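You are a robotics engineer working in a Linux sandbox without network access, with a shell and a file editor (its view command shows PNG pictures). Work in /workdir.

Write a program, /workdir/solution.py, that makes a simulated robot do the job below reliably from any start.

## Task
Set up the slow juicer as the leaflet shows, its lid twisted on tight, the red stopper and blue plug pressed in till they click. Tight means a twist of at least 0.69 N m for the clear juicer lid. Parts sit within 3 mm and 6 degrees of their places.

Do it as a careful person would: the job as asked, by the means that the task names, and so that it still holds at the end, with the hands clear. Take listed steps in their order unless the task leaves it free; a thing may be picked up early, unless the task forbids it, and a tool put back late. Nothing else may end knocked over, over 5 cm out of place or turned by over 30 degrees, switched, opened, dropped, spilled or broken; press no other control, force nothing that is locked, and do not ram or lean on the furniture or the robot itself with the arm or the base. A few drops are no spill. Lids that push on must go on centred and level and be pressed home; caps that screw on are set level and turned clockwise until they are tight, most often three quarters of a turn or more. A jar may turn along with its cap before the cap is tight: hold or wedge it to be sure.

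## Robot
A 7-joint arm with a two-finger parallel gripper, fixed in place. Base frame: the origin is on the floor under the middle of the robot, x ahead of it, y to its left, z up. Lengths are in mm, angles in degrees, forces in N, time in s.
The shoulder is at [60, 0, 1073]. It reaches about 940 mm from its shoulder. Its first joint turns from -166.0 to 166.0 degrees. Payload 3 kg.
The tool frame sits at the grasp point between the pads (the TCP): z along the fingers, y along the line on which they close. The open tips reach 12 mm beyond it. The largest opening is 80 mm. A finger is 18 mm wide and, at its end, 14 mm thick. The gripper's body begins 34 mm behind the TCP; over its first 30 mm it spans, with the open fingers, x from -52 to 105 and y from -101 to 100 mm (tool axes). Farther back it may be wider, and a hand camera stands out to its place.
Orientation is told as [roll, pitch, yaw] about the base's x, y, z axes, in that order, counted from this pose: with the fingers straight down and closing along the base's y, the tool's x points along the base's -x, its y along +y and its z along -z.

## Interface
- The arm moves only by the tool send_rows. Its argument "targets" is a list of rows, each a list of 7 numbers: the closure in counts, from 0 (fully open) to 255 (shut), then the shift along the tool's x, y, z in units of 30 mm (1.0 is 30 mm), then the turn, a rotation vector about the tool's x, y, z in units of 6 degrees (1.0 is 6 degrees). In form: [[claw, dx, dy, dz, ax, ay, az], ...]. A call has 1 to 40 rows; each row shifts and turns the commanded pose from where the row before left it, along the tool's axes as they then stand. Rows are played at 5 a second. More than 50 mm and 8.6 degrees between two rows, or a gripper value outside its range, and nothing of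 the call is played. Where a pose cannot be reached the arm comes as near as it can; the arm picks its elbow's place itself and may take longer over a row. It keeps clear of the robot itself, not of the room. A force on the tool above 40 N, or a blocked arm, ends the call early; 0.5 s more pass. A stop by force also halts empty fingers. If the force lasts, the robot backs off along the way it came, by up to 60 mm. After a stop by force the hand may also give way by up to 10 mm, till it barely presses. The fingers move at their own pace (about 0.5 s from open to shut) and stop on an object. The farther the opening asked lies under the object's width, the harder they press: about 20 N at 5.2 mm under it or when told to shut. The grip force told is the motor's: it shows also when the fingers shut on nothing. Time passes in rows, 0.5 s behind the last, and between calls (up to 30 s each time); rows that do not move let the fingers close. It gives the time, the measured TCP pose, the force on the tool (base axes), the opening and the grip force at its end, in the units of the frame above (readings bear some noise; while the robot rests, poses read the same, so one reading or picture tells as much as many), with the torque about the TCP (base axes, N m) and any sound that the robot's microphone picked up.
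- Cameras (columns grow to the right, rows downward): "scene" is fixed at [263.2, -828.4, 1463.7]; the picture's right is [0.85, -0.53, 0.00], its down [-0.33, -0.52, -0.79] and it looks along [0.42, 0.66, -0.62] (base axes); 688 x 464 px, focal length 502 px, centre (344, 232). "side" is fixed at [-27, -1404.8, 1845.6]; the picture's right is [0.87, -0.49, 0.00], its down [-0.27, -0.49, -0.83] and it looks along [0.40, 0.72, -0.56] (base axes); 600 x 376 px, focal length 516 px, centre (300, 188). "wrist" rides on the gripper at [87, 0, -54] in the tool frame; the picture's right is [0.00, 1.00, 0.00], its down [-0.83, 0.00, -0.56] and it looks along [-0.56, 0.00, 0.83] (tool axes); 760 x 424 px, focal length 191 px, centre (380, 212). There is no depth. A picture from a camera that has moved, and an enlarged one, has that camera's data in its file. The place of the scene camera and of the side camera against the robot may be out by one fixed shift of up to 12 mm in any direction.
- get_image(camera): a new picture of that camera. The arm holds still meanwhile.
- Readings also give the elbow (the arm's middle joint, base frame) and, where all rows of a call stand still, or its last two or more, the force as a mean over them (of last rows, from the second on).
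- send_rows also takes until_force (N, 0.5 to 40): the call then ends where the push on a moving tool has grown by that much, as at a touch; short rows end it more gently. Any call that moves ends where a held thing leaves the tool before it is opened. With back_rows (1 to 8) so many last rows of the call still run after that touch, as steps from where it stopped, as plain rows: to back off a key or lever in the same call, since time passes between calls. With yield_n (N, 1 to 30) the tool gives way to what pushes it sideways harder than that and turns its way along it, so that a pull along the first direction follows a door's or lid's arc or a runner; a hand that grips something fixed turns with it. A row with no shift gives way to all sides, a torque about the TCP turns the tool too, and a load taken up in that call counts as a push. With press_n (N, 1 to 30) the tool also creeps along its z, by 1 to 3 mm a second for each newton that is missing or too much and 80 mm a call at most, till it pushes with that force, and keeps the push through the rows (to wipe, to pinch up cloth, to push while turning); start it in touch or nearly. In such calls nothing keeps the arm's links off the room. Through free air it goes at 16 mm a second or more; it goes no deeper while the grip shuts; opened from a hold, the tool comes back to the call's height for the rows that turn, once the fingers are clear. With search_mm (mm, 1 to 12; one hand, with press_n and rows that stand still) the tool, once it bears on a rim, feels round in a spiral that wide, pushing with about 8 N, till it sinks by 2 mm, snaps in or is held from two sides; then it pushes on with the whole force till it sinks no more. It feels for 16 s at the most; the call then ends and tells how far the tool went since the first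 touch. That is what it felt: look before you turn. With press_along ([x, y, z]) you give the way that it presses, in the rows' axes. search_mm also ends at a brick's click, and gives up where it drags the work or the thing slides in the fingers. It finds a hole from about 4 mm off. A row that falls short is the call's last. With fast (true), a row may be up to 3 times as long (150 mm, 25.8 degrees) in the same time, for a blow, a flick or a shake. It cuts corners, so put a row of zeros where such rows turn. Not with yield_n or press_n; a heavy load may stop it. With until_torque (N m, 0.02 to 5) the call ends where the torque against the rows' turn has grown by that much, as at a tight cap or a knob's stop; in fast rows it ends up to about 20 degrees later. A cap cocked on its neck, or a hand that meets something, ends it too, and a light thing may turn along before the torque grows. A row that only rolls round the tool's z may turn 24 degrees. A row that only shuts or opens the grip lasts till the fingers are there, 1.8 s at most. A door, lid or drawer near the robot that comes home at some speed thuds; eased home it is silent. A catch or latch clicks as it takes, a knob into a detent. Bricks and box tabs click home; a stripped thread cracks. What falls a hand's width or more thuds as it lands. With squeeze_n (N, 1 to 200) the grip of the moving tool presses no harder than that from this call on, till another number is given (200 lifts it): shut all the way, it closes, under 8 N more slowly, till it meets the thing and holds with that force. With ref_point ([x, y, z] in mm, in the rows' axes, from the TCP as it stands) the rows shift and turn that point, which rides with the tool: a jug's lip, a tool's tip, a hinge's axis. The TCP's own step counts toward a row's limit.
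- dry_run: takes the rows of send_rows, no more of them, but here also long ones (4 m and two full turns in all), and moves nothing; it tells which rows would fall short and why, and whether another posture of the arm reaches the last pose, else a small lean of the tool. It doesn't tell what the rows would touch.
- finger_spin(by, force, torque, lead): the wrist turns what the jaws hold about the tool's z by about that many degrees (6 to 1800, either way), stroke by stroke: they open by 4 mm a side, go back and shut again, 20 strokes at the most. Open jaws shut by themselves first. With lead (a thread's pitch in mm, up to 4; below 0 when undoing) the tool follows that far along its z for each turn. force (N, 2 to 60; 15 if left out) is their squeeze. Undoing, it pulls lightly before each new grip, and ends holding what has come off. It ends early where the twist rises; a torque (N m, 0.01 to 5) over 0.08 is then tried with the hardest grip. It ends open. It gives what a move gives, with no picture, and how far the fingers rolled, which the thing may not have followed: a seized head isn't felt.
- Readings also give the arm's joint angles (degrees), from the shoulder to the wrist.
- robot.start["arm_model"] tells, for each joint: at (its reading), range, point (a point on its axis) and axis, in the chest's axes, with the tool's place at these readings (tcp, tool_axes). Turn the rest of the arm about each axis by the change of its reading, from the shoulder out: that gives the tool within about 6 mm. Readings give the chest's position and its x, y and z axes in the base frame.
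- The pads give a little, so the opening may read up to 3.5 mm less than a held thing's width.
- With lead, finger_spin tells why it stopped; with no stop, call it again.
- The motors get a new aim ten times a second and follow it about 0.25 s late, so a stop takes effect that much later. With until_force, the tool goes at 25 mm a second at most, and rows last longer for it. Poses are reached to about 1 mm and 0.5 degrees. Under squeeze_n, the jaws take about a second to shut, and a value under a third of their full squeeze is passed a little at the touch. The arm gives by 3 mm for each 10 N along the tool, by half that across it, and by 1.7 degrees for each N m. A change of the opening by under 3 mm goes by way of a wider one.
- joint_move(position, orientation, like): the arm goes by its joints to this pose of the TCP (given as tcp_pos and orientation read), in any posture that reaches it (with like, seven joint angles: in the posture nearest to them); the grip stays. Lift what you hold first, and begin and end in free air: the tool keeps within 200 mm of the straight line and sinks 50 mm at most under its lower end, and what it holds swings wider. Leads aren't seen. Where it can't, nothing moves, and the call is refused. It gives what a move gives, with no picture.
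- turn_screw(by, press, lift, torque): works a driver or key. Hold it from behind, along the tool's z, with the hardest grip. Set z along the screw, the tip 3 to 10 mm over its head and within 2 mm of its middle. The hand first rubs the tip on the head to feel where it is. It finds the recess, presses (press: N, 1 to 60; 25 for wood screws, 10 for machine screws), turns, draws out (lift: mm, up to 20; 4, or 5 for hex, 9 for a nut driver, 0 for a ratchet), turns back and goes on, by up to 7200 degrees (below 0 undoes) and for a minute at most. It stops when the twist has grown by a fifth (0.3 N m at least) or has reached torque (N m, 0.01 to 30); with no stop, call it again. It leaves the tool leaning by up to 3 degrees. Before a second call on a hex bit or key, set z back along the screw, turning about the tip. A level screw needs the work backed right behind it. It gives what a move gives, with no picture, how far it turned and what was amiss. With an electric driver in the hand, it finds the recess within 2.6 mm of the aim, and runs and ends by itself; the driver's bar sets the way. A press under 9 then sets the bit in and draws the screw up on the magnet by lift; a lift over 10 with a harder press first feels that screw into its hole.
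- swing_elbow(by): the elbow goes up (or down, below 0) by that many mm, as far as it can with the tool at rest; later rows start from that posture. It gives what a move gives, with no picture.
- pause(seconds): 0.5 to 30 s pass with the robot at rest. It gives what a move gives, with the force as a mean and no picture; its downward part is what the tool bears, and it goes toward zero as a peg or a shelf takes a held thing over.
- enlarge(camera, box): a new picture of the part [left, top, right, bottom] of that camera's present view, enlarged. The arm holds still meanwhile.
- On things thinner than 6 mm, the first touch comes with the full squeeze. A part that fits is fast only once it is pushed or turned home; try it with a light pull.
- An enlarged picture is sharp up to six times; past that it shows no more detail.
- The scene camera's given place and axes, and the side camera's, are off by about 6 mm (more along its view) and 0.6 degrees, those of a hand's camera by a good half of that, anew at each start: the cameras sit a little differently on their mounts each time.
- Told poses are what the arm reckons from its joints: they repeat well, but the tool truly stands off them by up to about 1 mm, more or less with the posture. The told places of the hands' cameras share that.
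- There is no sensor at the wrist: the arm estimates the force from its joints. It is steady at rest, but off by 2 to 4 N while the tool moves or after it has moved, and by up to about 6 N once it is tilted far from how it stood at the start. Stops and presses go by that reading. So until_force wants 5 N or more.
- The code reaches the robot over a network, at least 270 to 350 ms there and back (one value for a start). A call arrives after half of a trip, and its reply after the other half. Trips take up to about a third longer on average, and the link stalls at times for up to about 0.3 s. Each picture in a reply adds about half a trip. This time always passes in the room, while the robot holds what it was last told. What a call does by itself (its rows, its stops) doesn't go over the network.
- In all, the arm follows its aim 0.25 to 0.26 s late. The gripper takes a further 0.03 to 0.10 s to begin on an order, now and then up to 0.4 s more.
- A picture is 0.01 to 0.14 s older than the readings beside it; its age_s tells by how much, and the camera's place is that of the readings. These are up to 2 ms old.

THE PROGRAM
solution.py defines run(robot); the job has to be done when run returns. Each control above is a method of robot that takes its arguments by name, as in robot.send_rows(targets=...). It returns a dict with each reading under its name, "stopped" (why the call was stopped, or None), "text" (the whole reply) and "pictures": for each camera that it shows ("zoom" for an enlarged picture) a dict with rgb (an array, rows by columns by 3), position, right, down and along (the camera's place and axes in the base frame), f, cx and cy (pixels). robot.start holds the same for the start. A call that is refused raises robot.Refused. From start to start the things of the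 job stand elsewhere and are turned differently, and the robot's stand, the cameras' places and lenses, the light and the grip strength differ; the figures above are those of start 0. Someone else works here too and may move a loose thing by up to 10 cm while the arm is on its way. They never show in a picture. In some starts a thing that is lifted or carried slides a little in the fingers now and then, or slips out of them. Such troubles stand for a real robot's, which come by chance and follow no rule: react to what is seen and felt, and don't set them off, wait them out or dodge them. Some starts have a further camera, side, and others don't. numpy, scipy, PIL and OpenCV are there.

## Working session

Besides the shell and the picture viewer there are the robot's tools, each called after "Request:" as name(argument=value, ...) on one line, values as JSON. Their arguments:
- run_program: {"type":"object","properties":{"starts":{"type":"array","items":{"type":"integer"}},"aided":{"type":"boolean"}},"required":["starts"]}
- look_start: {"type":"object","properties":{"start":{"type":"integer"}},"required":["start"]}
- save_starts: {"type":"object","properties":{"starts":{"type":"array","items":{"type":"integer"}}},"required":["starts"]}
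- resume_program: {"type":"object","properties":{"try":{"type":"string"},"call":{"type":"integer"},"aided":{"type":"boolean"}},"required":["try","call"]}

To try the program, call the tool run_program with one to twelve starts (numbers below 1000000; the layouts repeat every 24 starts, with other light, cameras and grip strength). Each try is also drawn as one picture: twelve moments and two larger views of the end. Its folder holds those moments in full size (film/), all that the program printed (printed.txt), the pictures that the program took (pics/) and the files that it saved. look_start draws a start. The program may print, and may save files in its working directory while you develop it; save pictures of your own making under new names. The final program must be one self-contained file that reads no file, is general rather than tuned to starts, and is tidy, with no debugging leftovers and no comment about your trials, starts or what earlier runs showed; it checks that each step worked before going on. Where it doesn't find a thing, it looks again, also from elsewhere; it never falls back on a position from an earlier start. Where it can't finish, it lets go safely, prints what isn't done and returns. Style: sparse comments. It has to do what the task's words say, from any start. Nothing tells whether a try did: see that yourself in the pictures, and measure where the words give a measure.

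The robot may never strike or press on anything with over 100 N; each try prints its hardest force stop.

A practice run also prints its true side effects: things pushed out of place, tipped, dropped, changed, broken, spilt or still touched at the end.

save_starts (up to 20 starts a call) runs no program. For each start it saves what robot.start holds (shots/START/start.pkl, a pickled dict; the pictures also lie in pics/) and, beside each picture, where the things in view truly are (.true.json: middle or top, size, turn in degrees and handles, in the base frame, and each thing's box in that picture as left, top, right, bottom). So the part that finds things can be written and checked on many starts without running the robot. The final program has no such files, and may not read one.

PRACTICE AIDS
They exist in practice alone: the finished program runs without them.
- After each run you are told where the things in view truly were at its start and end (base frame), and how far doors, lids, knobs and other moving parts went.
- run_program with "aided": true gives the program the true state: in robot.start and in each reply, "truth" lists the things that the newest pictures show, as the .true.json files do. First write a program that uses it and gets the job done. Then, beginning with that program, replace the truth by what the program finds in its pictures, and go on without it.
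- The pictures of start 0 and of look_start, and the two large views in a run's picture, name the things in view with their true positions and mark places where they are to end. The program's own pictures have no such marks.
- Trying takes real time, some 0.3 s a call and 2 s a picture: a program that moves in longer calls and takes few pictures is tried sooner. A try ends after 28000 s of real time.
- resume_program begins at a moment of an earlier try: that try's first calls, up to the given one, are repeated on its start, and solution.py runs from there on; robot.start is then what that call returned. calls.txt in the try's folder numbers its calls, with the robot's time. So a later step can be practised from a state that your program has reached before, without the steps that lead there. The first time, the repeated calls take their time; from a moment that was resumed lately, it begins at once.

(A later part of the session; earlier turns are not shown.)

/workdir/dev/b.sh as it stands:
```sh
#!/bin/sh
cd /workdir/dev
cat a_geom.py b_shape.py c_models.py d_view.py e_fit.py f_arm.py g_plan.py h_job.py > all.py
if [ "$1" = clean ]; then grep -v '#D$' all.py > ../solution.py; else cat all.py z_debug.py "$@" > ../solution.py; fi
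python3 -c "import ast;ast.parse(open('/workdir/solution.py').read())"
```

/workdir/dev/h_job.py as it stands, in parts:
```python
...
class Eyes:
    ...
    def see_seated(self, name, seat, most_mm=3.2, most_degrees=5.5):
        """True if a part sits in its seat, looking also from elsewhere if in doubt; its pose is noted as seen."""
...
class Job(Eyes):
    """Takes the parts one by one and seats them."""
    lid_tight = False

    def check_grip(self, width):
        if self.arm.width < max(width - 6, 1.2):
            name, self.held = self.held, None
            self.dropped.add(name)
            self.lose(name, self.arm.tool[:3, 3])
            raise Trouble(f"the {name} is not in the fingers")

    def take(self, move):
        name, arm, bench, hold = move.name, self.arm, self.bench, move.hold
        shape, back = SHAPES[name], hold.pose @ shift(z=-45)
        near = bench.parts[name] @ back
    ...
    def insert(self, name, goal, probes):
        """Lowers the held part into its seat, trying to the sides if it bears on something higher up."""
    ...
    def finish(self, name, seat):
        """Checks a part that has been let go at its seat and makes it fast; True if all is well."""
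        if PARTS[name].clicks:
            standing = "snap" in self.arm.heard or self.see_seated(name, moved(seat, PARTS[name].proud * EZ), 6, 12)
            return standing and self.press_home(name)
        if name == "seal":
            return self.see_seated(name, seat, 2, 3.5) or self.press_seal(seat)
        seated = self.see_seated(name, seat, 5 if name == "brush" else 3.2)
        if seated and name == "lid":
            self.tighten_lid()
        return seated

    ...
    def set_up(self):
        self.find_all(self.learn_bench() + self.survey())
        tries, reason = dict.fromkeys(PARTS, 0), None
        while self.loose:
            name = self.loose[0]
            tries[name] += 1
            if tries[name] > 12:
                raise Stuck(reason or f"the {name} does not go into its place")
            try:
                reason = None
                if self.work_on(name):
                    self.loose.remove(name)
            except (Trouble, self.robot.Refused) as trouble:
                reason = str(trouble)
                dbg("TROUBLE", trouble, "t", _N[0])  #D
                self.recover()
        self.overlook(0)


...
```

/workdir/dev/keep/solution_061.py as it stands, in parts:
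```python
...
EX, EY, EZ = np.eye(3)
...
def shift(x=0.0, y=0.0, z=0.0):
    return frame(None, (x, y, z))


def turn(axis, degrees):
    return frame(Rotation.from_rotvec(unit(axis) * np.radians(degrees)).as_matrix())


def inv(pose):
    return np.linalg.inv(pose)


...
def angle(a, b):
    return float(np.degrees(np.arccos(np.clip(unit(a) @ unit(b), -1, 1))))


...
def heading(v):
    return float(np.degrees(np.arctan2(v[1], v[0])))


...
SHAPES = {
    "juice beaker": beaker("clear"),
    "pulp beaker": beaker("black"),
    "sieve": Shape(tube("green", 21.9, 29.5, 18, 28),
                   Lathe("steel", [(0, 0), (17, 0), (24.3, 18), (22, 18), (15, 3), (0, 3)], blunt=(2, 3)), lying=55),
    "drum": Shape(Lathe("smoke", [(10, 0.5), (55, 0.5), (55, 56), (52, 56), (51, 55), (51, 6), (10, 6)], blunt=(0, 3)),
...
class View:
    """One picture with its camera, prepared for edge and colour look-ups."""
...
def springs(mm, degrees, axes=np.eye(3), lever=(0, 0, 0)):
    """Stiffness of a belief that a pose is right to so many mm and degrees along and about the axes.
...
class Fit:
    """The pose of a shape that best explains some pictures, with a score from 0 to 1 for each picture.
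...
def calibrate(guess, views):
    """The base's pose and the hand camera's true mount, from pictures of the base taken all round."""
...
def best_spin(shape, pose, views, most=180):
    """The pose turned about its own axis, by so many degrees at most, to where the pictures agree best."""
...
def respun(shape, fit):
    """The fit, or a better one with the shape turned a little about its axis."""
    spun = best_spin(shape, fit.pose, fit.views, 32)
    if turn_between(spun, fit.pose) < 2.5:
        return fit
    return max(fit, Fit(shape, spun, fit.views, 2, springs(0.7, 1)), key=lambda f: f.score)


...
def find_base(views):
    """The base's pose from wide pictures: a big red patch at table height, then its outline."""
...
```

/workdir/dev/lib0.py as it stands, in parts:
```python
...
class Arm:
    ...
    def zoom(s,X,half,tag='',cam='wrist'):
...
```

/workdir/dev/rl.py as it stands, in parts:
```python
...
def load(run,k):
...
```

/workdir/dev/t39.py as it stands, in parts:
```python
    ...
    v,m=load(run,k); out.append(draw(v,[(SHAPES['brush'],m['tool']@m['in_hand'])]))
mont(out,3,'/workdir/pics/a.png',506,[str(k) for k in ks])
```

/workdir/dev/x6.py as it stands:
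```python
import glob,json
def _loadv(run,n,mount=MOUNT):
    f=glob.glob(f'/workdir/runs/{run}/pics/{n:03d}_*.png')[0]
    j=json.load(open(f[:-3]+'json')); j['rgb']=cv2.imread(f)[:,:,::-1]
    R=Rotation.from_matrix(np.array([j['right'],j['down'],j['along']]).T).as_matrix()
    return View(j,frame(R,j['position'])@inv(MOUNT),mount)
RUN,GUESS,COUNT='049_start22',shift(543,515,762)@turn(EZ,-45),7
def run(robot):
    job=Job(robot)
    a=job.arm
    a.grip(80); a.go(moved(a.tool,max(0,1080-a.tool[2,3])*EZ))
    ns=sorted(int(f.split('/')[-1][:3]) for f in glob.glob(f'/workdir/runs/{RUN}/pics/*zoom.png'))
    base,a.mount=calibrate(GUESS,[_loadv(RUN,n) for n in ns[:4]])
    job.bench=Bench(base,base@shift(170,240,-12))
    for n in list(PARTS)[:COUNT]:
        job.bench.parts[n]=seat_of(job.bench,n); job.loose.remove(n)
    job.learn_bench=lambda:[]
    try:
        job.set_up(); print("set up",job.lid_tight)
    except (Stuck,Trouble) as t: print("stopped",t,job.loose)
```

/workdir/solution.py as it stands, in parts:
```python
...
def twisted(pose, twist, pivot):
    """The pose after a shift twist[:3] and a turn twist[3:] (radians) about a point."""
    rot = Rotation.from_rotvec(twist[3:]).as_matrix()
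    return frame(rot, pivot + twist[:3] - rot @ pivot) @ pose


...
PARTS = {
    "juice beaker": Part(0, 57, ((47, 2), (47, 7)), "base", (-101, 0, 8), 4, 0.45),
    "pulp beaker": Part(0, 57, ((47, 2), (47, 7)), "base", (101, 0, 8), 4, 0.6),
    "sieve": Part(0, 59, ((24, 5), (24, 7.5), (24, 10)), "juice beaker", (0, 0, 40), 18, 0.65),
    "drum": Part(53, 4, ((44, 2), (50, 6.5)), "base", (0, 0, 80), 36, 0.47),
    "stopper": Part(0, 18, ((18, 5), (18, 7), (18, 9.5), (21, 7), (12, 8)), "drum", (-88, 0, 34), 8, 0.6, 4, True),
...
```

```bash
cd /workdir/dev; sed -n 1,80p g_plan.py; sed -n 1,156p e_fit.py
```

```text
# ---------------------------------------------------------------- grips and clearance

class Part:
    """How a part is held and where it goes.

    It is gripped at a radius where it is width wide; each grip is a height on the part and how far that point lies
    ahead of the TCP. It may slide by play mm before it leaves the fingers. It sits at seat in the frame of its host
    and first meets that entry mm higher. Its fits score about usual. A tight part is let go proud mm over its seat
    and then pressed home.
    """

    def __init__(self, radius, width, grips, host, seat, entry, usual, proud=0, clicks=False, play=15):
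        self.radius, self.width, self.grips, self.usual, self.play = radius, width, grips, usual, play
        self.host, self.seat, self.entry, self.proud, self.clicks = host, shift(*seat), entry, proud, clicks


PARTS = {
    "juice beaker": Part(0, 57, ((47, 2), (47, 7)), "base", (-101, 0, 8), 4, 0.45),
    "pulp beaker": Part(0, 57, ((47, 2), (47, 7)), "base", (101, 0, 8), 4, 0.6),
    "sieve": Part(0, 59, ((24, 5), (24, 7.5), (24, 10)), "juice beaker", (0, 0, 40), 18, 0.65),
    "drum": Part(53, 4, ((44, 2), (50, 6.5)), "base", (0, 0, 80), 36, 0.47),
    "stopper": Part(0, 18, ((18, 5), (18, 7), (18, 9.5), (21, 7), (12, 8)), "drum", (-88, 0, 34), 8, 0.6, 4, True),
    "plug": Part(0, 24, ((18, 5), (18, 7), (18, 9.5), (21, 7), (12, 8)), "drum", (86, 0, 34), 8, 0.6, 4, True),
    "seal": Part(0, 34, ((10, 4), (10, 6), (10, 8), (10, 10)), "base", (0, 0, 86), 50, 0.6, 12),
    "wiper": Part(47.2, 5.3, ((59, 4.5), (59, 7.5)), "drum", (0, 0, 6), 50, 0.6),
    "strainer": Part(41.8, 3.8, ((71, 6.5), (71, 9)), "drum", (0, 0, 6), 64, 0.58),
    "auger": Part(0, 24, ((77, 2), (77, 7)), "base", (0, 0, 98), 64, 0.48),
    "lid": Part(0, 48, ((82, 2), (82, 7)), "drum", (0, 0, 48.3), 48, 0.4),
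    "hopper": Part(43.9, 4, ((37, 6.5), (37, 9), (39, 9)), "lid", (0, 0, 82), 14, 0.52),
    "pusher": Part(0, 26, ((68, 2), (68, 7)), "hopper", (0, 0, -20), 62, 0.55),
    "brush": Part(0, 12, ((66, 2), (66, 6), (66, 9), (61, 11.2), (59, 13.2)), "base", (68, -54, 8), 26, 0.45, play=42),
}
# radius, width and further grips for a part that has fallen over
SPARE_GRIPS = {
    "juice beaker": (0, 54, ((11, 2), (11, 7), (29, 7))), "pulp beaker": (0, 54, ((11, 2), (11, 7), (29, 7))),
    "wiper": (47.2, 5.3, ((4, 4.5), (4, 7.5))), "strainer": (0, 67, ((6, 2), (6, 7))),
    "auger": (0, 50, ((30, 2), (30, 9), (10, 9))), "lid": (55.4, 8, ((6, 2), (6, 7))),
    "hopper": (0, 56, ((6, 5), (6, 8))), "pusher": (0, 40, ((26, 2), (26, 9), (9, 9))),
    "brush": (0, 10, ((76, 9), (36, 9), (8, 9))), "sieve": (0, 59, ((19.5, 9.5), (17, 7.5))),
}
# distances from the axis at which a lying part is held by its two ends
END_GRIPS = {"stopper": (5, 8), "plug": (5, 8), "wiper": (48,)}
SPINS = np.array([turn(EZ, a) for a in range(0, 360, 10)])
LEANS = (0, 10, 20, 32, 45, 60, 80, 100, 125, 150, 180)
ODD_LEANS = (5, 15, 26, 38, 52, 66, 72, 85, 90, 95, 104, 108, 112, 116, 120, 133, 141, 160, 170)


def hand_boxes(opening, shut=80):
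    """Corners of the hand's boxes on its +y side: the finger on its way to shut, then body, camera and wrist."""
    y, inner = opening / 2, min(opening, shut) / 2
    return np.array([[(-9, inner, -7), (9, y + 14, 12)], [(-10, inner, -21), (10, y + 20, -7)],
                     [(-11, inner, -34), (11, y + 26, -21)], [(-24, 0, -60), (24, 101, -34)],
                     [(-32, 0, -145), (32, 103, -60)], [(73, 0, -85), (110, 17, -36)], [(0, 0, -100), (90, 14, -56)],
                     [(-54, 0, -100), (0, 19, -41)], [(-48, 0, -290), (48, 48, -130)]], float)


def hand_shape(opening):
    return Shape(*(Block(None, low * [1, side, 1], high * [1, side, 1])
                   for low, high in hand_boxes(opening)[:4] for side in (-1, 1)), step=30)


def box_corners(box, poses):
    corners = np.array([(x, side * y, z) for x in box[:, 0] for y in box[:, 1] for z in box[:, 2] for side in (-1, 1)])
    return corners @ poses[:, :3, :3].transpose(0, 2, 1) + poses[:, None, :3, 3]


def near(points, spots, reach):
    low, high = spots.reshape(-1, 3).min(0) - reach, spots.reshape(-1, 3).max(0) + reach
    return points[((points > low) & (points < high)).all(1)]


def box_gaps(boxes, poses, points, reach=26):
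    """For each pose and box, the distance to the nearest point, up to reach; the boxes are mirrored in y."""
    gaps, back = np.full((len(poses), len(boxes)), float(reach)), inv(poses).astype(np.float32)
    for k, box in enumerate(boxes.astype(np.float32)):
        close = near(points, box_corners(box, poses), reach).astype(np.float32)
        if len(close):
            local = back[:, :3, :3] @ close.T + back[:, :3, 3:]
            local[:, 1] = np.abs(local[:, 1])
            local -= np.clip(local, box[0, :, None], box[1, :, None])
# ---------------------------------------------------------------- fitting

class Matches:
    """Candidate picture edges for every model edge point, in mm across the edge."""

    def __init__(self, shape, poses, views, reach):
        rows = []
        for number, (pose, view) in enumerate(zip(poses, views)):
            points, pixels, normals, slope = view.edges(shape, pose)
            if len(points) < 8:
                continue
            scale = norm(slope)[:, None]
            strength, offset = view.crossings(pixels, normals, max(3, int(np.ceil(reach * np.median(scale)))))
            best = np.argsort(-strength * np.exp(-(offset / scale / max(reach, 2)) ** 2), axis=1)[:, :4]
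            share = 25 / (len(points) + 40) / np.maximum(1 / scale[:, 0], 0.25) ** 2
            rows.append((points, slope / scale, np.take_along_axis(offset, best, 1) / scale,
                         np.take_along_axis(strength, best, 1), 1 / scale[:, 0], share, np.full(len(points), number)))
        self.found = bool(rows)
        if rows:
            self.points, self.way, self.offset, self.strength, self.pixel, self.share, self.view = map(
                np.concatenate, zip(*rows))

    def jacobian(self, pivot):
        return np.c_[self.way, np.cross(self.points - pivot, self.way)]

    def nearest(self, travel, width):
        """Weight and remaining gap of each point's likeliest edge after it has travelled so far."""
        gap = self.offset - travel[..., None]
        weight = self.strength * np.exp(-0.5 * (gap / np.maximum(width, 0.8 * self.pixel)[:, None]) ** 2)
        best = weight.argmax(-1)[..., None]
        return np.take_along_axis(weight, best, -1)[..., 0], np.take_along_axis(gap, best, -1)[..., 0]

    def solve(self, jacobian, stiffness, rest, reach, tries):
        """Reweighted least squares from several starts, with a spring toward rest."""
        mean_square = jacobian.T @ jacobian / len(jacobian)
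        spread = np.linalg.cholesky(np.linalg.inv(mean_square * 25 / reach ** 2 + stiffness))
        x = np.random.default_rng(0).normal(size=(tries, len(rest))) @ spread.T
        x[0] = 0
        for width in reach * np.array([0.45, 0.35, 0.28, 0.22, 0.2]):
            weight, gap = self.nearest(x @ jacobian.T, width)
            weighted = jacobian.T * (weight * self.share)[:, None]
            force = (weighted @ gap[..., None])[..., 0] + (rest - x) @ stiffness
            x = x + np.linalg.solve(weighted @ jacobian + stiffness, force[..., None])[..., 0]
        gain = self.nearest(x @ jacobian.T, width)[0] @ (self.share * np.maximum(width, self.pixel) ** 2)
        return x[np.argmax(gain - 0.5 * (((x - rest) @ stiffness) * (x - rest)).sum(1))]


def springs(mm, degrees, axes=np.eye(3), lever=(0, 0, 0)):
    """Stiffness of a belief that a pose is right to so many mm and degrees along and about the axes.

    The belief holds at the end of a lever from the shape's middle.
    """
    both = np.kron(np.eye(2), axes)
    both[3:, :3] = np.cross(lever, axes.T).T
    return both @ np.diag(np.r_[np.ones(3) * mm, np.ones(3) * np.radians(degrees)] ** -2.0) @ both.T


RESTING = springs([2, 2, 0.3], [0.6, 0.6, 4])


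class Fit:
    """The pose of a shape that best explains some pictures, with a score from 0 to 1 for each picture.

    Its spread is near 0 if the matched edges all run one way, as along the board's rim, and 0.5 for a circle.
    """
    spread = 0.0

    def __init__(self, shape, pose, views, reach=4.0, belief=None):
        belief = springs(15, 30) if belief is None else belief
        guess, slips, self.views = pose, np.zeros((len(views), 3)), views
        self.pose, self.score, self.scores, self.seen = pose, 0.0, np.zeros(len(views)), np.zeros(len(views))
        for round_, width in enumerate((reach, max(reach / 2, 1.5), 1.5)):
            matches = Matches(shape, [moved(pose, s) for s in slips], views, width)
            if not matches.found:
                return
            pivot = apply(pose, shape.middle)
            jacobian = np.hstack([matches.jacobian(pivot)] +
                                 [matches.way * (matches.view == k)[:, None] for k in range(len(views))])
            stiffness = np.diag(np.r_[np.zeros(6), np.repeat([v.error ** -2 for v in views], 3)])
            stiffness[:6, :6] = belief
            if not shape.period:
                stiffness[3:6, 3:6] += 1e6 * np.outer(pose[:3, 2], pose[:3, 2])
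            rest = np.r_[apply(guess, shape.middle) - pivot,
                         Rotation.from_matrix(guess[:3, :3] @ pose[:3, :3].T).as_rotvec(), -slips.ravel()]
            x = matches.solve(jacobian, stiffness, rest, width, (12, 6, 1)[round_])
            pose, slips = twisted(pose, x[:6], pivot), slips + x[6:].reshape(-1, 3)
        weight = matches.nearest(jacobian @ x, 0.4)[0]
        self.pose, across = pose, matches.way[:, :2]
        self.spread = np.linalg.eigvalsh(across.T * weight @ across)[0] / (weight.sum() + 1)
        for k, view in enumerate(views):
            mine = weight[matches.view == k]
            if len(mine):
                hue, seen = view.hues(shape, pose, slips[k:k + 1])
                self.scores[k], self.seen[k] = mine.sum() / (len(mine) + 5) * min(1, hue[0] / 0.75), seen[0]
        self.score = float(self.scores @ self.seen / (self.seen.sum() + 0.1))


def sight_base(guess, view):
    """The base's pose as one picture has it."""
    offsets, options = np.vstack([grid(20, 2) + z * EZ for z in (-6, -2, 2, 6)]), []
    for yaw in (-2, 0, 2):
        scores = rough_scores(BASE, guess @ turn(EZ, yaw), offsets, [view], 1.5)
        options += [(scores[k], moved(guess @ turn(EZ, yaw), offsets[k])) for k in np.argsort(-scores)[:3]]
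    fits = [Fit(BASE, pose, [view], 4, springs(8, [0.5, 0.5, 3]))
            for _, pose in sorted(options, key=lambda o: -o[0])[:5]]
    return max(fits, key=lambda f: f.score)


def calibrate(guess, views):
    """The base's pose and the hand camera's true mount, from pictures of the base taken all round."""
    fits = [sight_base(guess, view) for view in views]
    rows = [fit.score ** 2 * np.c_[np.eye(3, 2), -view.tool[:3, :3], apply(fit.pose, 50 * EZ) - (BOARD + 50) * EZ]
            for fit, view in zip(fits, views)]
    rows = np.vstack(rows + [0.02 * np.eye(3, 6, 2)])
    x = np.linalg.lstsq(rows[:, :5], rows[:, 5], rcond=None)[0]
    base = shift(*x[:2], BOARD) @ turn(EZ, heading(sum(fit.score * fit.pose[:3, 0] for fit in fits)))
    mount, stiffness = moved(MOUNT, x[2:]), np.zeros((12, 12))
    stiffness[:6, :6], stiffness[6:, 6:] = springs([30, 30, 0.01], [0.01, 0.01, 10]), springs(4, 0.4)
    for reach in (3, 3, 2, 1.5, 1.5):
        for view in views:
            view.pose = view.tool @ mount
        matches = Matches(BASE, [base] * len(views), views, reach)
        if not matches.found:
            break
        jacobian = np.c_[matches.jacobian(base[:3, 3]), np.zeros((len(matches.view), 6))]
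        for k, view in enumerate(views):
            mine = matches.view == k
            jacobian[mine, 6:] = -matches.jacobian(view.eye)[mine] @ np.kron(np.eye(2), view.tool[:3, :3])
        rest = np.r_[np.zeros(6), MOUNT[:3, 3] - mount[:3, 3],
                     Rotation.from_matrix(MOUNT[:3, :3] @ mount[:3, :3].T).as_rotvec()]
        x = matches.solve(jacobian, stiffness, rest, reach, 12 if reach > 2 else 1)
        base, mount = twisted(base, x[:6], base[:3, 3]), twisted(mount, x[6:], mount[:3, 3])
    for view in views:
        view.pose = view.tool @ mount
    return base, mount


def rough_scores(shape, pose, offsets, views, tolerance):
    """A quick score of the pose at many offsets; colour first, then edges where the colour agrees."""
    hues, seen = np.transpose([view.hues(shape, pose, offsets, 30) for view in views], (1, 0, 2))
    hue = (hues * seen).sum(0) / (seen.sum(0) + 0.1)
    scores = np.zeros(len(offsets))
    alive = np.flatnonzero(hue > 0.3)
    if len(alive):
        middle = offsets[alive[np.argmin(norm(offsets[alive] - offsets[alive].mean(0)))]]
        for view, weight in zip(views, seen[:, alive]):
            if weight.any():
                scores[alive] += weight * view.outlines(shape, moved(pose, middle), offsets[alive] - middle, tolerance)
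    return (scores / (seen.sum(0) + 0.3) + 0.1) * np.minimum(hue / 0.75, 1)


def grid(half, step):
    ticks = np.arange(-half, half + 1e-6, step)
    return np.stack(np.meshgrid(ticks, ticks, [0.0]), -1).reshape(-1, 3)
```

```bash
cd /workdir/dev; cat > t66.py <<'E'
import sys,cv2,numpy as np
run=sys.argv[1]; ims=[]
for n in sys.argv[2:]:
    im=cv2.imread(f'/workdir/runs/{run}/pics/{int(n):03d}_zoom.png'); s=640/max(im.shape[:2]); im=cv2.resize(im,None,fx=s,fy=s,interpolation=cv2.INTER_AREA)
    c=np.zeros((520,640,3),np.uint8); h=min(520,im.shape[0]); c[:h,:im.shape[1]]=im[:h]; cv2.putText(c,n,(5,20),0,0.7,(0,255,255),2); ims.append(c)
while len(ims)%3: ims.append(ims[0]*0)
cv2.imwrite('/workdir/pics/a.png',np.vstack([np.hstack(ims[i:i+3]) for i in range(0,len(ims),3)]))
E
python3 t66.py 061_start146 203 206 212 219 221 223; history | tail -3; grep -n "def strut" -A8 c_models.py
```

```text
23:def strut(colour, degrees):
24-    return Block(colour, (45, -4, 6), (49.5, 4, 54), turn(EZ, degrees), sharp=True)
25-
26-
27-SHAPES = {
28-    "juice beaker": beaker("clear"),
29-    "pulp beaker": beaker("black"),
30-    "sieve": Shape(tube("green", 21.9, 29.5, 18, 28),
31-                   Lathe("steel", [(0, 0), (17, 0), (24.3, 18), (22, 18), (15, 3), (0, 3)], blunt=(2, 3)), lying=55),
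```

View /workdir/pics/a.png

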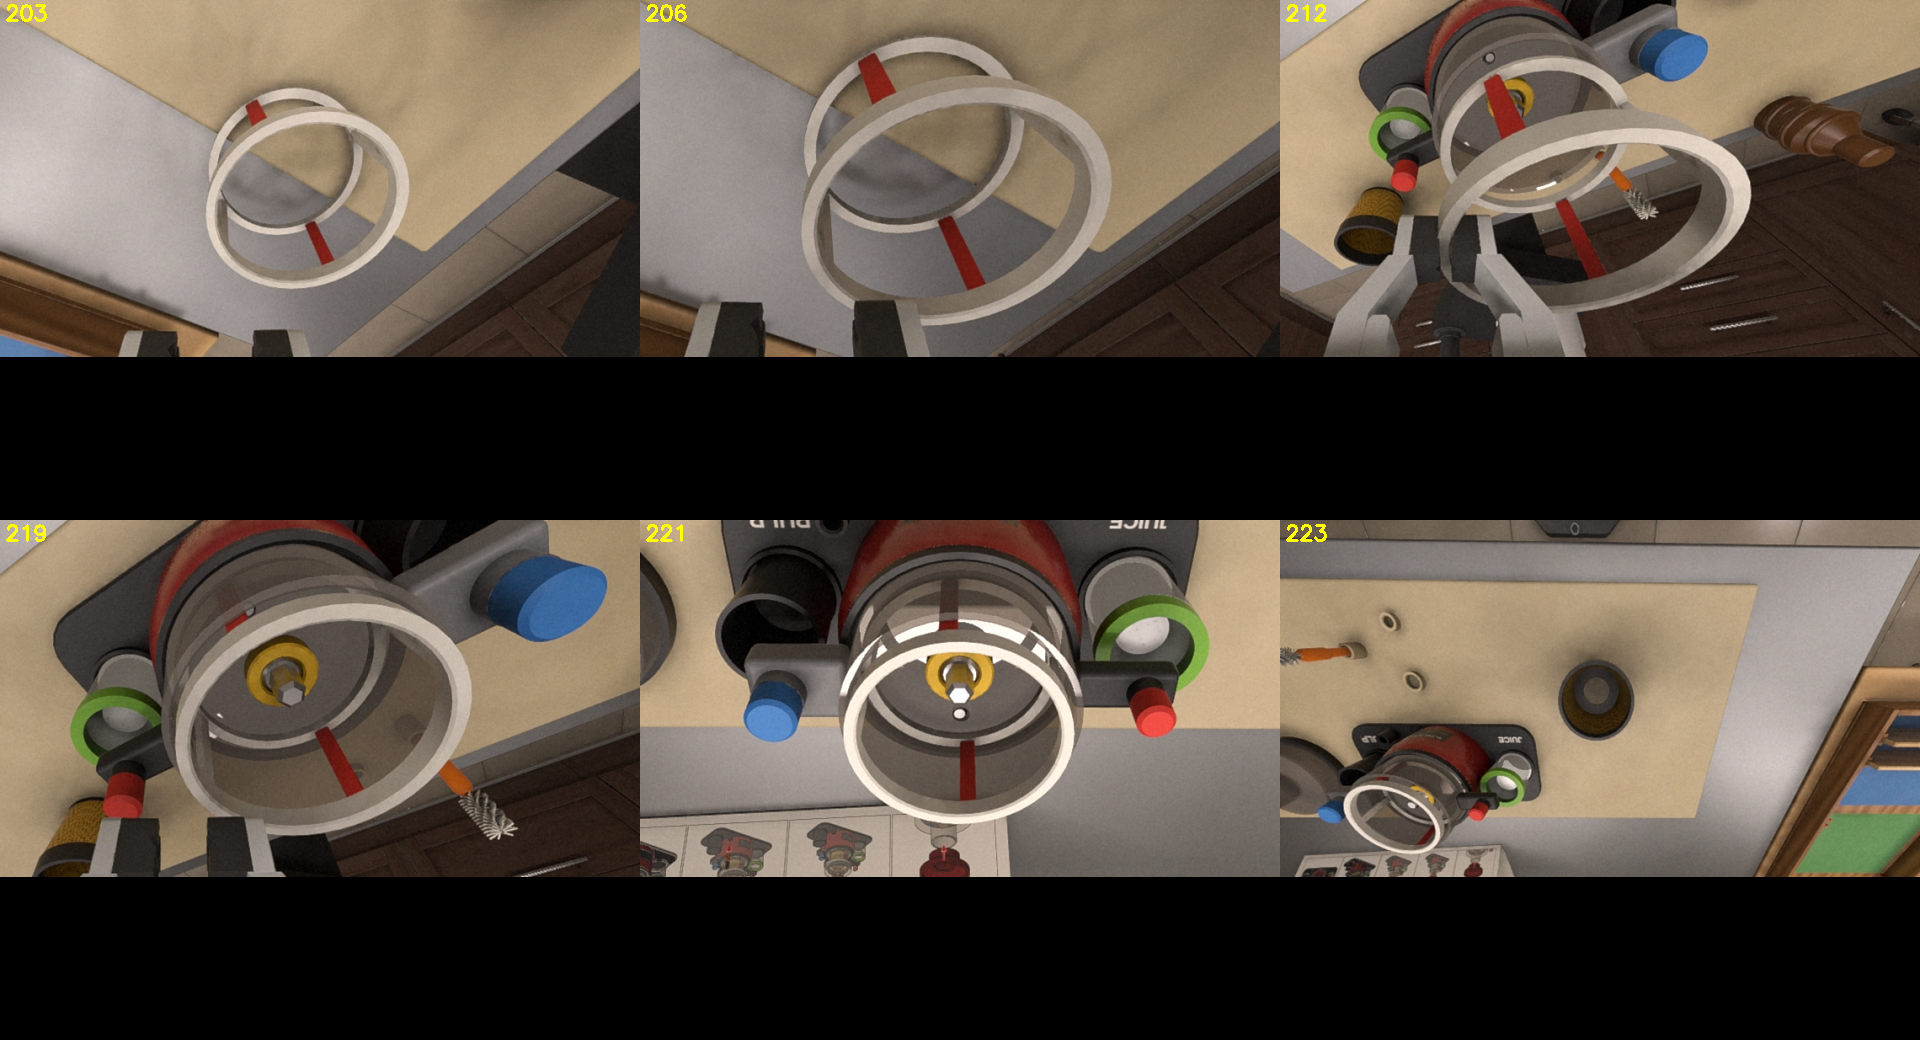

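```bash
cd /workdir/dev; cat > t67.py <<'E'
import sys,json,glob,importlib.util,numpy as np,cv2
spec=importlib.util.spec_from_file_location('s','/workdir/dev/keep/solution_061.py'); S=importlib.util.module_from_spec(spec); spec.loader.exec_module(S)
globals().update(vars(S))
exec(open('x6.py').read().split('RUN,GUESS')[0])
W=SHAPES['wiper']
run=sys.argv[1]; pics=list(map(int,sys.argv[2:]))
ns=sorted(int(f.split('/')[-1][:3]) for f in glob.glob(f'/workdir/runs/{run}/pics/*zoom.png'))
import pickle
def startviews():
    out=[]
    for cam in ('wrist','scene','side'):
        f=f'/workdir/runs/{run}/pics/000_{cam}.png'
        try: j=json.load(open(f[:-3]+'json'))
        except: continue
        j['rgb']=cv2.imread(f)[:,:,::-1]; out.append(View(j))
    return out
sv=startviews()
fit=find_base(sv[:1])
if fit is None or fit.score<0.25: fit=find_base(sv[1:])
base=fit.pose
for _ in range(2): base,mount=calibrate(base,[_loadv(run,n) for n in ns[:4]])
print(base[:3,3],heading(base[:3,0]))
hv=_loadv(run,pics[0],mount); sv=_loadv(run,pics[1],mount)
hv.screens=sv.screens=[]
seated=respun(W,Fit(W,base@shift(z=86),[sv],3,springs(2,2)))
d=Fit(SHAPES['drum'],base@shift(z=80),[sv],3,springs(1,[.3,.3,3]))
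rel=lambda p:(np.round((inv(base)@p)[:3,3],1),round(heading((inv(base)@p)[:3,0]),1),round(angle(p[:3,2],EZ),1))
print('seated',rel(seated.pose),seated.score,'drum',rel(d.pose),d.score)
rt=sv.tool@shift(z=45)
inh=inv(rt)@seated.pose
print('release tool',rel(rt),'hover tool',rel(hv.tool))
g=hv.tool@inh
print('implied at hover',rel(g))
for s in (-6,-3,0,3,6):
    f=Fit(W,g@turn(EZ,s),[hv],3,springs(2,3))
    print(s,rel(f.pose),round(f.score,3), rel(best_spin(W,f.pose,[hv],32)))
d=Fit(SHAPES['drum'],base@shift(z=80),[hv],2,springs([.6,.6,.1],[.1,.1,3])); print('drum at hover',rel(d.pose),d.score)
print('inhand',np.round(inh,2))
E
python3 t67.py 061_start146 212 219; python3 - <<'E'
import glob
for r in (147,148): print(r,sorted(int(f.split('/')[-1][:3]) for f in glob.glob(f'/workdir/runs/061_start{r}/pics/*zoom.png'))[45:75])
E
```

```text
[579.0451918  337.65024044 762.00006458] -44.82371394215747
seated (array([ 0.7,  1.1, 86.4]), 5.3, 0.2) 0.5657461120364288 drum (array([-0.2,  0.4, 79.9]), 0.0, 0.1) 0.2810907659054108
release tool (array([-41.3,  22.4, 149.8]), 58.3, 179.6) hover tool (array([-41.7,  20.3, 215.8]), 61.2, 179.7)
implied at hover (array([  0.8,   1.7, 151.8]), 8.2, 0.7)
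-6 (array([  0. ,  -0.2, 151.9]), 3.7, 0.3) 0.585 (array([  0. ,  -0.2, 151.9]), 3.7, 0.3)
-3 (array([  0. ,  -0.2, 151.9]), 3.7, 0.3) 0.585 (array([  0. ,  -0.2, 151.9]), 3.7, 0.3)
0 (array([  0. ,  -0.2, 151.9]), 3.8, 0.3) 0.585 (array([  0. ,  -0.2, 151.9]), 3.8, 0.3)
3 (array([  0. ,  -0.2, 151.9]), 12.6, 0.3) 0.486 (array([  0. ,  -0.2, 151.9]), 3.6, 0.3)
6 (array([ 0.000e+00, -1.000e-01,  1.519e+02]), 14.6, 0.3) 0.509 (array([ 0.000e+00, -1.000e-01,  1.519e+02]), 3.6, 0.3)
drum at hover (array([ 0. ,  0.3, 80. ]), 0.2, 0.0) 0.2582124657376538
inhand [[ 6.000e-01  8.000e-01 -0.000e+00  4.100e+00]
 [ 8.000e-01 -6.000e-01  1.000e-02  4.651e+01]
 [ 1.000e-02 -0.000e+00 -1.000e+00  6.372e+01]
 [ 0.000e+00  0.000e+00  0.000e+00  1.000e+00]]
147 [172, 175, 181, 186, 193, 195, 197, 199, 206, 211, 213, 219, 221, 223, 225, 232, 238, 240, 242, 244, 251, 258, 261, 263, 265, 271, 279, 281, 283, 285]
148 [189, 191, 196, 200, 202, 204, 211, 217, 220, 222, 224, 231, 238, 240, 243, 245, 251, 261, 263, 265, 268, 274, 281, 302, 304, 306, 308, 315, 321, 323]
```

```bash
cd /workdir/dev; cat > e70.py <<'E'
import sys; sys.path.insert(0,'/workdir/dev'); from ed import *
sub('h_job.py',
('''        seated = self.see_seated(name, seat, 5 if name == "brush" else 3.2)
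''','''        # The wiper needs a margin, as the drum turns a little under it when the lid is twisted.
        strict = name == "wiper" and self.tries[name] < 5
        seated = self.see_seated(name, seat, 5 if name == "brush" else 3.2, 2.7 if strict else 5.5)
'''),
('''    """Takes the parts one by one and seats them."""
    lid_tight = False
''','''    """Takes the parts one by one and seats them."""

    def __init__(self, robot):
        super().__init__(robot)
        self.tries, self.lid_tight = dict.fromkeys(PARTS, 0), False
'''),
('''        tries, reason = dict.fromkeys(PARTS, 0), None
''','''        reason = None
'''),
('''            tries[name] += 1
            if tries[name] > 12:''','''            self.tries[name] += 1
            if self.tries[name] > 12:'''))
E
python3 e70.py && ./b.sh clean && python3 lint.py; awk 'length>120' ../solution.py; diff keep/solution_061.py ../solution.py; ./b.sh
```

```text
outlines 204 unused {'eye', 'step'}
outlines 240 unused {'eye', 'step'}
skin 243 unused {'step'}
attrs never read set()
undefined set()
['        print("The juicer is set up." if job.lid_tight else "Not done: the lid did not get tight; all else is set up.")', '        print(f"Stopped, as {trouble}. Not done: {\', \'.join(job.loose) or \'moving the hand clear\'}.")']
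['# ---------------------------------------------------------------- geometry', '# ---------------------------------------------------------------- solids', '# hue, saturation, and brightness relative to the bright part of the picture', '# ---------------------------------------------------------------- the parts', '# ---------------------------------------------------------------- pictures', '# ---------------------------------------------------------------- fitting', '# ---------------------------------------------------------------- the arm', '# ---------------------------------------------------------------- grips and clearance', '# radius, width and further grips for a part that has fallen over', '# distances from the axis at which a lying part is held by its two ends', '# ---------------------------------------------------------------- the job', '# torque to stop at (N m), degrees a row, rows; quick strokes get more twist out of a weak grip', '# The wiper needs a margin, as the drum turns a little under it when the lid is twisted.', '# The hand turns back at a stop from a quick stroke, so that ends with the pads sliding clockwise.']
1712c1712,1715
<     lid_tight = False
---
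> 
>     def __init__(self, robot):
>         super().__init__(robot)
>         self.tries, self.lid_tight = dict.fromkeys(PARTS, 0), False
1886c1889,1891
<         seated = self.see_seated(name, seat, 5 if name == "brush" else 3.2)
---
>         # The wiper needs a margin, as the drum turns a little under it when the lid is twisted.
>         strict = name == "wiper" and self.tries[name] < 5
>         seated = self.see_seated(name, seat, 5 if name == "brush" else 3.2, 2.7 if strict else 5.5)
1959c1964
<         tries, reason = dict.fromkeys(PARTS, 0), None
---
>         reason = None
1962,1963c1967,1968
<             tries[name] += 1
<             if tries[name] > 12:
---
>             self.tries[name] += 1
>             if self.tries[name] > 12:
```

Request:
run_program(starts=[146,147,170,171])

```text
start 146: the program ran to its end; ended at 731 s after 327 calls; force stops 0; side effects: none; picture: runs/062_start146/film.png
truly, at the start (base frame, mm): clear juice beaker middle [419.0, 279.0, 791.0], turned -19.0 degrees; black pulp beaker middle [786.0, -119.0, 779.0], turned -30.0 degrees; green froth sieve middle [691.0, -76.0, 776.0], turned -7.0 degrees; clear juicing drum middle [472.0, 644.0, 786.0], turned 159.0 degrees; yellow shaft seal middle [174.0, 404.0, 763.0], turned 71.0 degrees; white wiper frame middle [223.0, 572.0, 794.0], turned -75.0 degrees; gold strainer basket middle [334.0, 421.0, 800.0], turned -24.0 degrees; brown auger middle [614.0, -12.0, 805.0], turned -139.0 degrees; red hopper middle [847.0, 91.0, 783.0], turned -45.0 degrees; black pusher middle [895.0, 0.0, 789.0], turned 48.0 degrees; orange cleaning brush middle [515.0, 175.0, 818.0], turned -45.0 degrees; clear juicer lid middle [756.0, 179.0, 810.0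], turned -145.0 degrees; red spout stopper middle [753.0, 32.0, 774.0], turned -149.0 degrees; blue pulp plug middle [666.0, 445.0, 762.0], turned 149.0 degrees
truly, at the end (base frame, mm): clear juice beaker middle [507.0, 410.0, 799.0], turned 51.0 degrees; black pulp beaker middle [651.0, 267.0, 799.0], turned 0.0 degrees; green froth sieve middle [506.0, 410.0, 824.0], turned 2.0 degrees; clear juicing drum middle [578.0, 339.0, 870.0], turned -47.0 degrees; yellow shaft seal middle [579.0, 338.0, 854.0], turned -1.0 degrees; white wiper frame middle [579.0, 338.0, 880.0], turned -46.0 degrees; gold strainer basket middle [579.0, 338.0, 886.0], turned 166.0 degrees; brown auger middle [579.0, 338.0, 903.0], turned -105.0 degrees; red hopper middle [578.0, 338.0, 991.0], turned 34.0 degrees; black pusher middle [579.0, 338.0, 989.0], turned -170.0 degrees; orange cleaning brush middle [589.0, 252.0, 826.0], turned -65.0 degrees; clear juicer lid middle [578.0, 338.0, 936.0], turned 24.0 degrees; red spout stopper middle [518.0, 403.0, 888.0], turned -91.0 degrees; blue pulp plug middle [637.0, 275.0, 889.0], turned -94.0 degrees; juicer motor base middle [579.0, 338.0, 820.0], turned -45.0 degrees; beige prep board middle [536.0, 296.0, 767.0], turned -45.0 degrees
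The juicer is set up.

start 147: the program ran to its end; ended at 854 s after 338 calls; force stops 0; side effects: none; picture: runs/062_start147/film.png
truly, at the start (base frame, mm): clear juice beaker middle [418.0, 491.0, 791.0], turned -45.0 degrees; black pulp beaker middle [677.0, 146.0, 791.0], turned 120.0 degrees; green froth sieve middle [703.0, 283.0, 776.0], turned -170.0 degrees; clear juicing drum middle [469.0, 751.0, 790.0], turned 31.0 degrees; yellow shaft seal middle [361.0, 428.0, 763.0], turned 97.0 degrees; white wiper frame middle [215.0, 747.0, 790.0], turned 176.0 degrees; gold strainer basket middle [317.0, 524.0, 800.0], turned -126.0 degrees; brown auger middle [603.0, 313.0, 805.0], turned -45.0 degrees; red hopper middle [915.0, 229.0, 783.0], turned 124.0 degrees; black pusher middle [500.0, 308.0, 801.0], turned 33.0 degrees; orange cleaning brush middle [550.0, 352.0, 818.0], turned -45.0 degrees; clear juicer lid middle [796.0, 375.0, 810.0], turned -45.0 degrees; red spout stopper middle [595.0, 397.0, 774.0], turned -40.0 degrees; blue pulp plug middle [421.0, 390.0, 774.0], turned -161.0 degrees
truly, at the end (base frame, mm): clear juice beaker middle [543.0, 587.0, 799.0], turned 125.0 degrees; black pulp beaker middle [686.0, 443.0, 799.0], turned 90.0 degrees; green froth sieve middle [542.0, 587.0, 824.0], turned -90.0 degrees; clear juicing drum middle [613.0, 516.0, 870.0], turned -48.0 degrees; yellow shaft seal middle [614.0, 514.0, 854.0], turned -149.0 degrees; white wiper frame middle [614.0, 514.0, 880.0], turned 135.0 degrees; gold strainer basket middle [614.0, 514.0, 886.0], turned 54.0 degrees; brown auger middle [614.0, 515.0, 903.0], turned 77.0 degrees; red hopper middle [613.0, 515.0, 991.0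], turned 116.0 degrees; black pusher middle [614.0, 515.0, 989.0], turned -107.0 degrees; orange cleaning brush middle [623.0, 428.0, 826.0], turned -85.0 degrees; clear juicer lid middle [613.0, 515.0, 936.0], turned -159.0 degrees; red spout stopper middle [554.0, 580.0, 888.0], turned 8.0 degrees; blue pulp plug middle [671.0, 452.0, 889.0], turned -76.0 degrees; juicer motor base middle [614.0, 515.0, 820.0], turned -45.0 degrees; beige prep board middle [571.0, 472.0, 767.0], turned -45.0 degrees
The juicer is set up.

start 170: the program ran to its end; ended at 713 s after 327 calls; force stops 0; side effects: none; picture: runs/062_start170/film.png
truly, at the start (base frame, mm): clear juice beaker middle [419.0, 279.0, 791.0], turned -19.0 degrees; black pulp beaker middle [786.0, -119.0, 779.0], turned -30.0 degrees; green froth sieve middle [691.0, -76.0, 776.0], turned -7.0 degrees; clear juicing drum middle [472.0, 644.0, 786.0], turned 159.0 degrees; yellow shaft seal middle [174.0, 404.0, 763.0], turned 71.0 degrees; white wiper frame middle [223.0, 572.0, 794.0], turned -75.0 degrees; gold strainer basket middle [334.0, 421.0, 800.0], turned -24.0 degrees; brown auger middle [614.0, -12.0, 805.0], turned -139.0 degrees; red hopper middle [847.0, 91.0, 783.0], turned -45.0 degrees; black pusher middle [895.0, 0.0, 789.0], turned 48.0 degrees; orange cleaning brush middle [515.0, 175.0, 818.0], turned -45.0 degrees; clear juicer lid middle [756.0, 179.0, 810.0], turned -145.0 degrees; red spout stopper middle [753.0, 32.0, 774.0], turned -149.0 degrees; blue pulp plug middle [666.0, 445.0, 762.0], turned 149.0 degrees; beige prep board middle [536.0, 296.0, 767.0], turned -45.0 degrees; juicer motor base middle [578.0, 338.0, 820.0], turned -45.0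 degrees
truly, at the end (base frame, mm): clear juice beaker middle [507.0, 410.0, 799.0], turned 91.0 degrees; black pulp beaker middle [651.0, 267.0, 799.0], turned 0.0 degrees; green froth sieve middle [508.0, 411.0, 824.0], turned -137.0 degrees; clear juicing drum middle [577.0, 339.0, 870.0], turned -46.0 degrees; yellow shaft seal middle [578.0, 338.0, 854.0], turned 5.0 degrees; white wiper frame middle [579.0, 338.0, 880.0], turned -45.0 degrees; gold strainer basket middle [579.0, 338.0, 886.0], turned 166.0 degrees; brown auger middle [578.0, 338.0, 903.0], turned -104.0 degrees; red hopper middle [578.0, 338.0, 991.0], turned -46.0 degrees; black pusher middle [579.0, 338.0, 989.0], turned -172.0 degrees; orange cleaning brush middle [589.0, 251.0, 826.0], turned -54.0 degrees; clear juicer lid middle [578.0, 338.0, 936.0], turned 34.0 degrees; red spout stopper middle [517.0, 402.0, 888.0], turned -80.0 degrees; blue pulp plug middle [637.0, 276.0, 888.0], turned -82.0 degrees; juicer motor base middle [579.0, 338.0, 820.0], turned -45.0 degrees; beige prep board middle [536.0, 296.0, 767.0], turned -45.0 degrees
The juicer is set up.

start 171: the program ran to its end; ended at 798 s after 318 calls; force stops 0; side effects: none; picture: runs/062_start171/film.png
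truly, at the start (base frame, mm): clear juice beaker middle [418.0, 491.0, 791.0], turned -45.0 degrees; black pulp beaker middle [677.0, 146.0, 791.0], turned 120.0 degrees; green froth sieve middle [703.0, 283.0, 776.0], turned -170.0 degrees; clear juicing drum middle [469.0, 751.0, 790.0], turned 31.0 degrees; yellow shaft seal middle [361.0, 428.0, 763.0], turned 97.0 degrees; white wiper frame middle [215.0, 747.0, 790.0], turned 176.0 degrees; gold strainer basket middle [317.0, 524.0, 800.0], turned -126.0 degrees; brown auger middle [603.0, 313.0, 805.0], turned -45.0 degrees; red hopper middle [915.0, 229.0, 783.0], turned 124.0 degrees; black pusher middle [500.0, 308.0, 801.0], turned 33.0 degrees; orange cleaning brush middle [550.0, 352.0, 818.0], turned -45.0 degrees; clear juicer lid middle [796.0, 375.0, 810.0], turned -45.0 degrees; red spout stopper middle [595.0, 397.0, 774.0], turned -40.0 degrees; blue pulp plug middle [421.0, 390.0, 774.0], turned -161.0 degrees
truly, at the end (base frame, mm): clear juice beaker middle [542.0, 587.0, 799.0], turned 125.0 degrees; black pulp beaker middle [686.0, 443.0, 799.0], turned 100.0 degrees; green froth sieve middle [543.0, 588.0, 824.0], turned 140.0 degrees; clear juicing drum middle [613.0, 515.0, 870.0], turned -45.0 degrees; yellow shaft seal middle [614.0, 515.0, 854.0], turned -167.0 degrees; white wiper frame middle [614.0, 514.0, 880.0], turned 138.0 degrees; gold strainer basket middle [614.0, 514.0, 886.0], turned 76.0 degrees; brown auger middle [614.0, 515.0, 903.0], turned -156.0 degrees; red hopper middle [614.0, 514.0, 991.0], turned 125.0 degrees; black pusher middle [613.0, 514.0, 989.0], turned -106.0 degrees; orange cleaning brush middle [624.0, 429.0, 826.0], turned -65.0 degrees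; clear juicer lid middle [614.0, 515.0, 936.0], turned -154.0 degrees; red spout stopper middle [551.0, 577.0, 888.0], turned 20.0 degrees; blue pulp plug middle [675.0, 454.0, 888.0], turned -74.0 degrees; juicer motor base middle [614.0, 515.0, 820.0], turned -45.0 degrees; beige prep board middle [571.0, 472.0, 767.0], turned -45.0 degrees
The juicer is set up.
```

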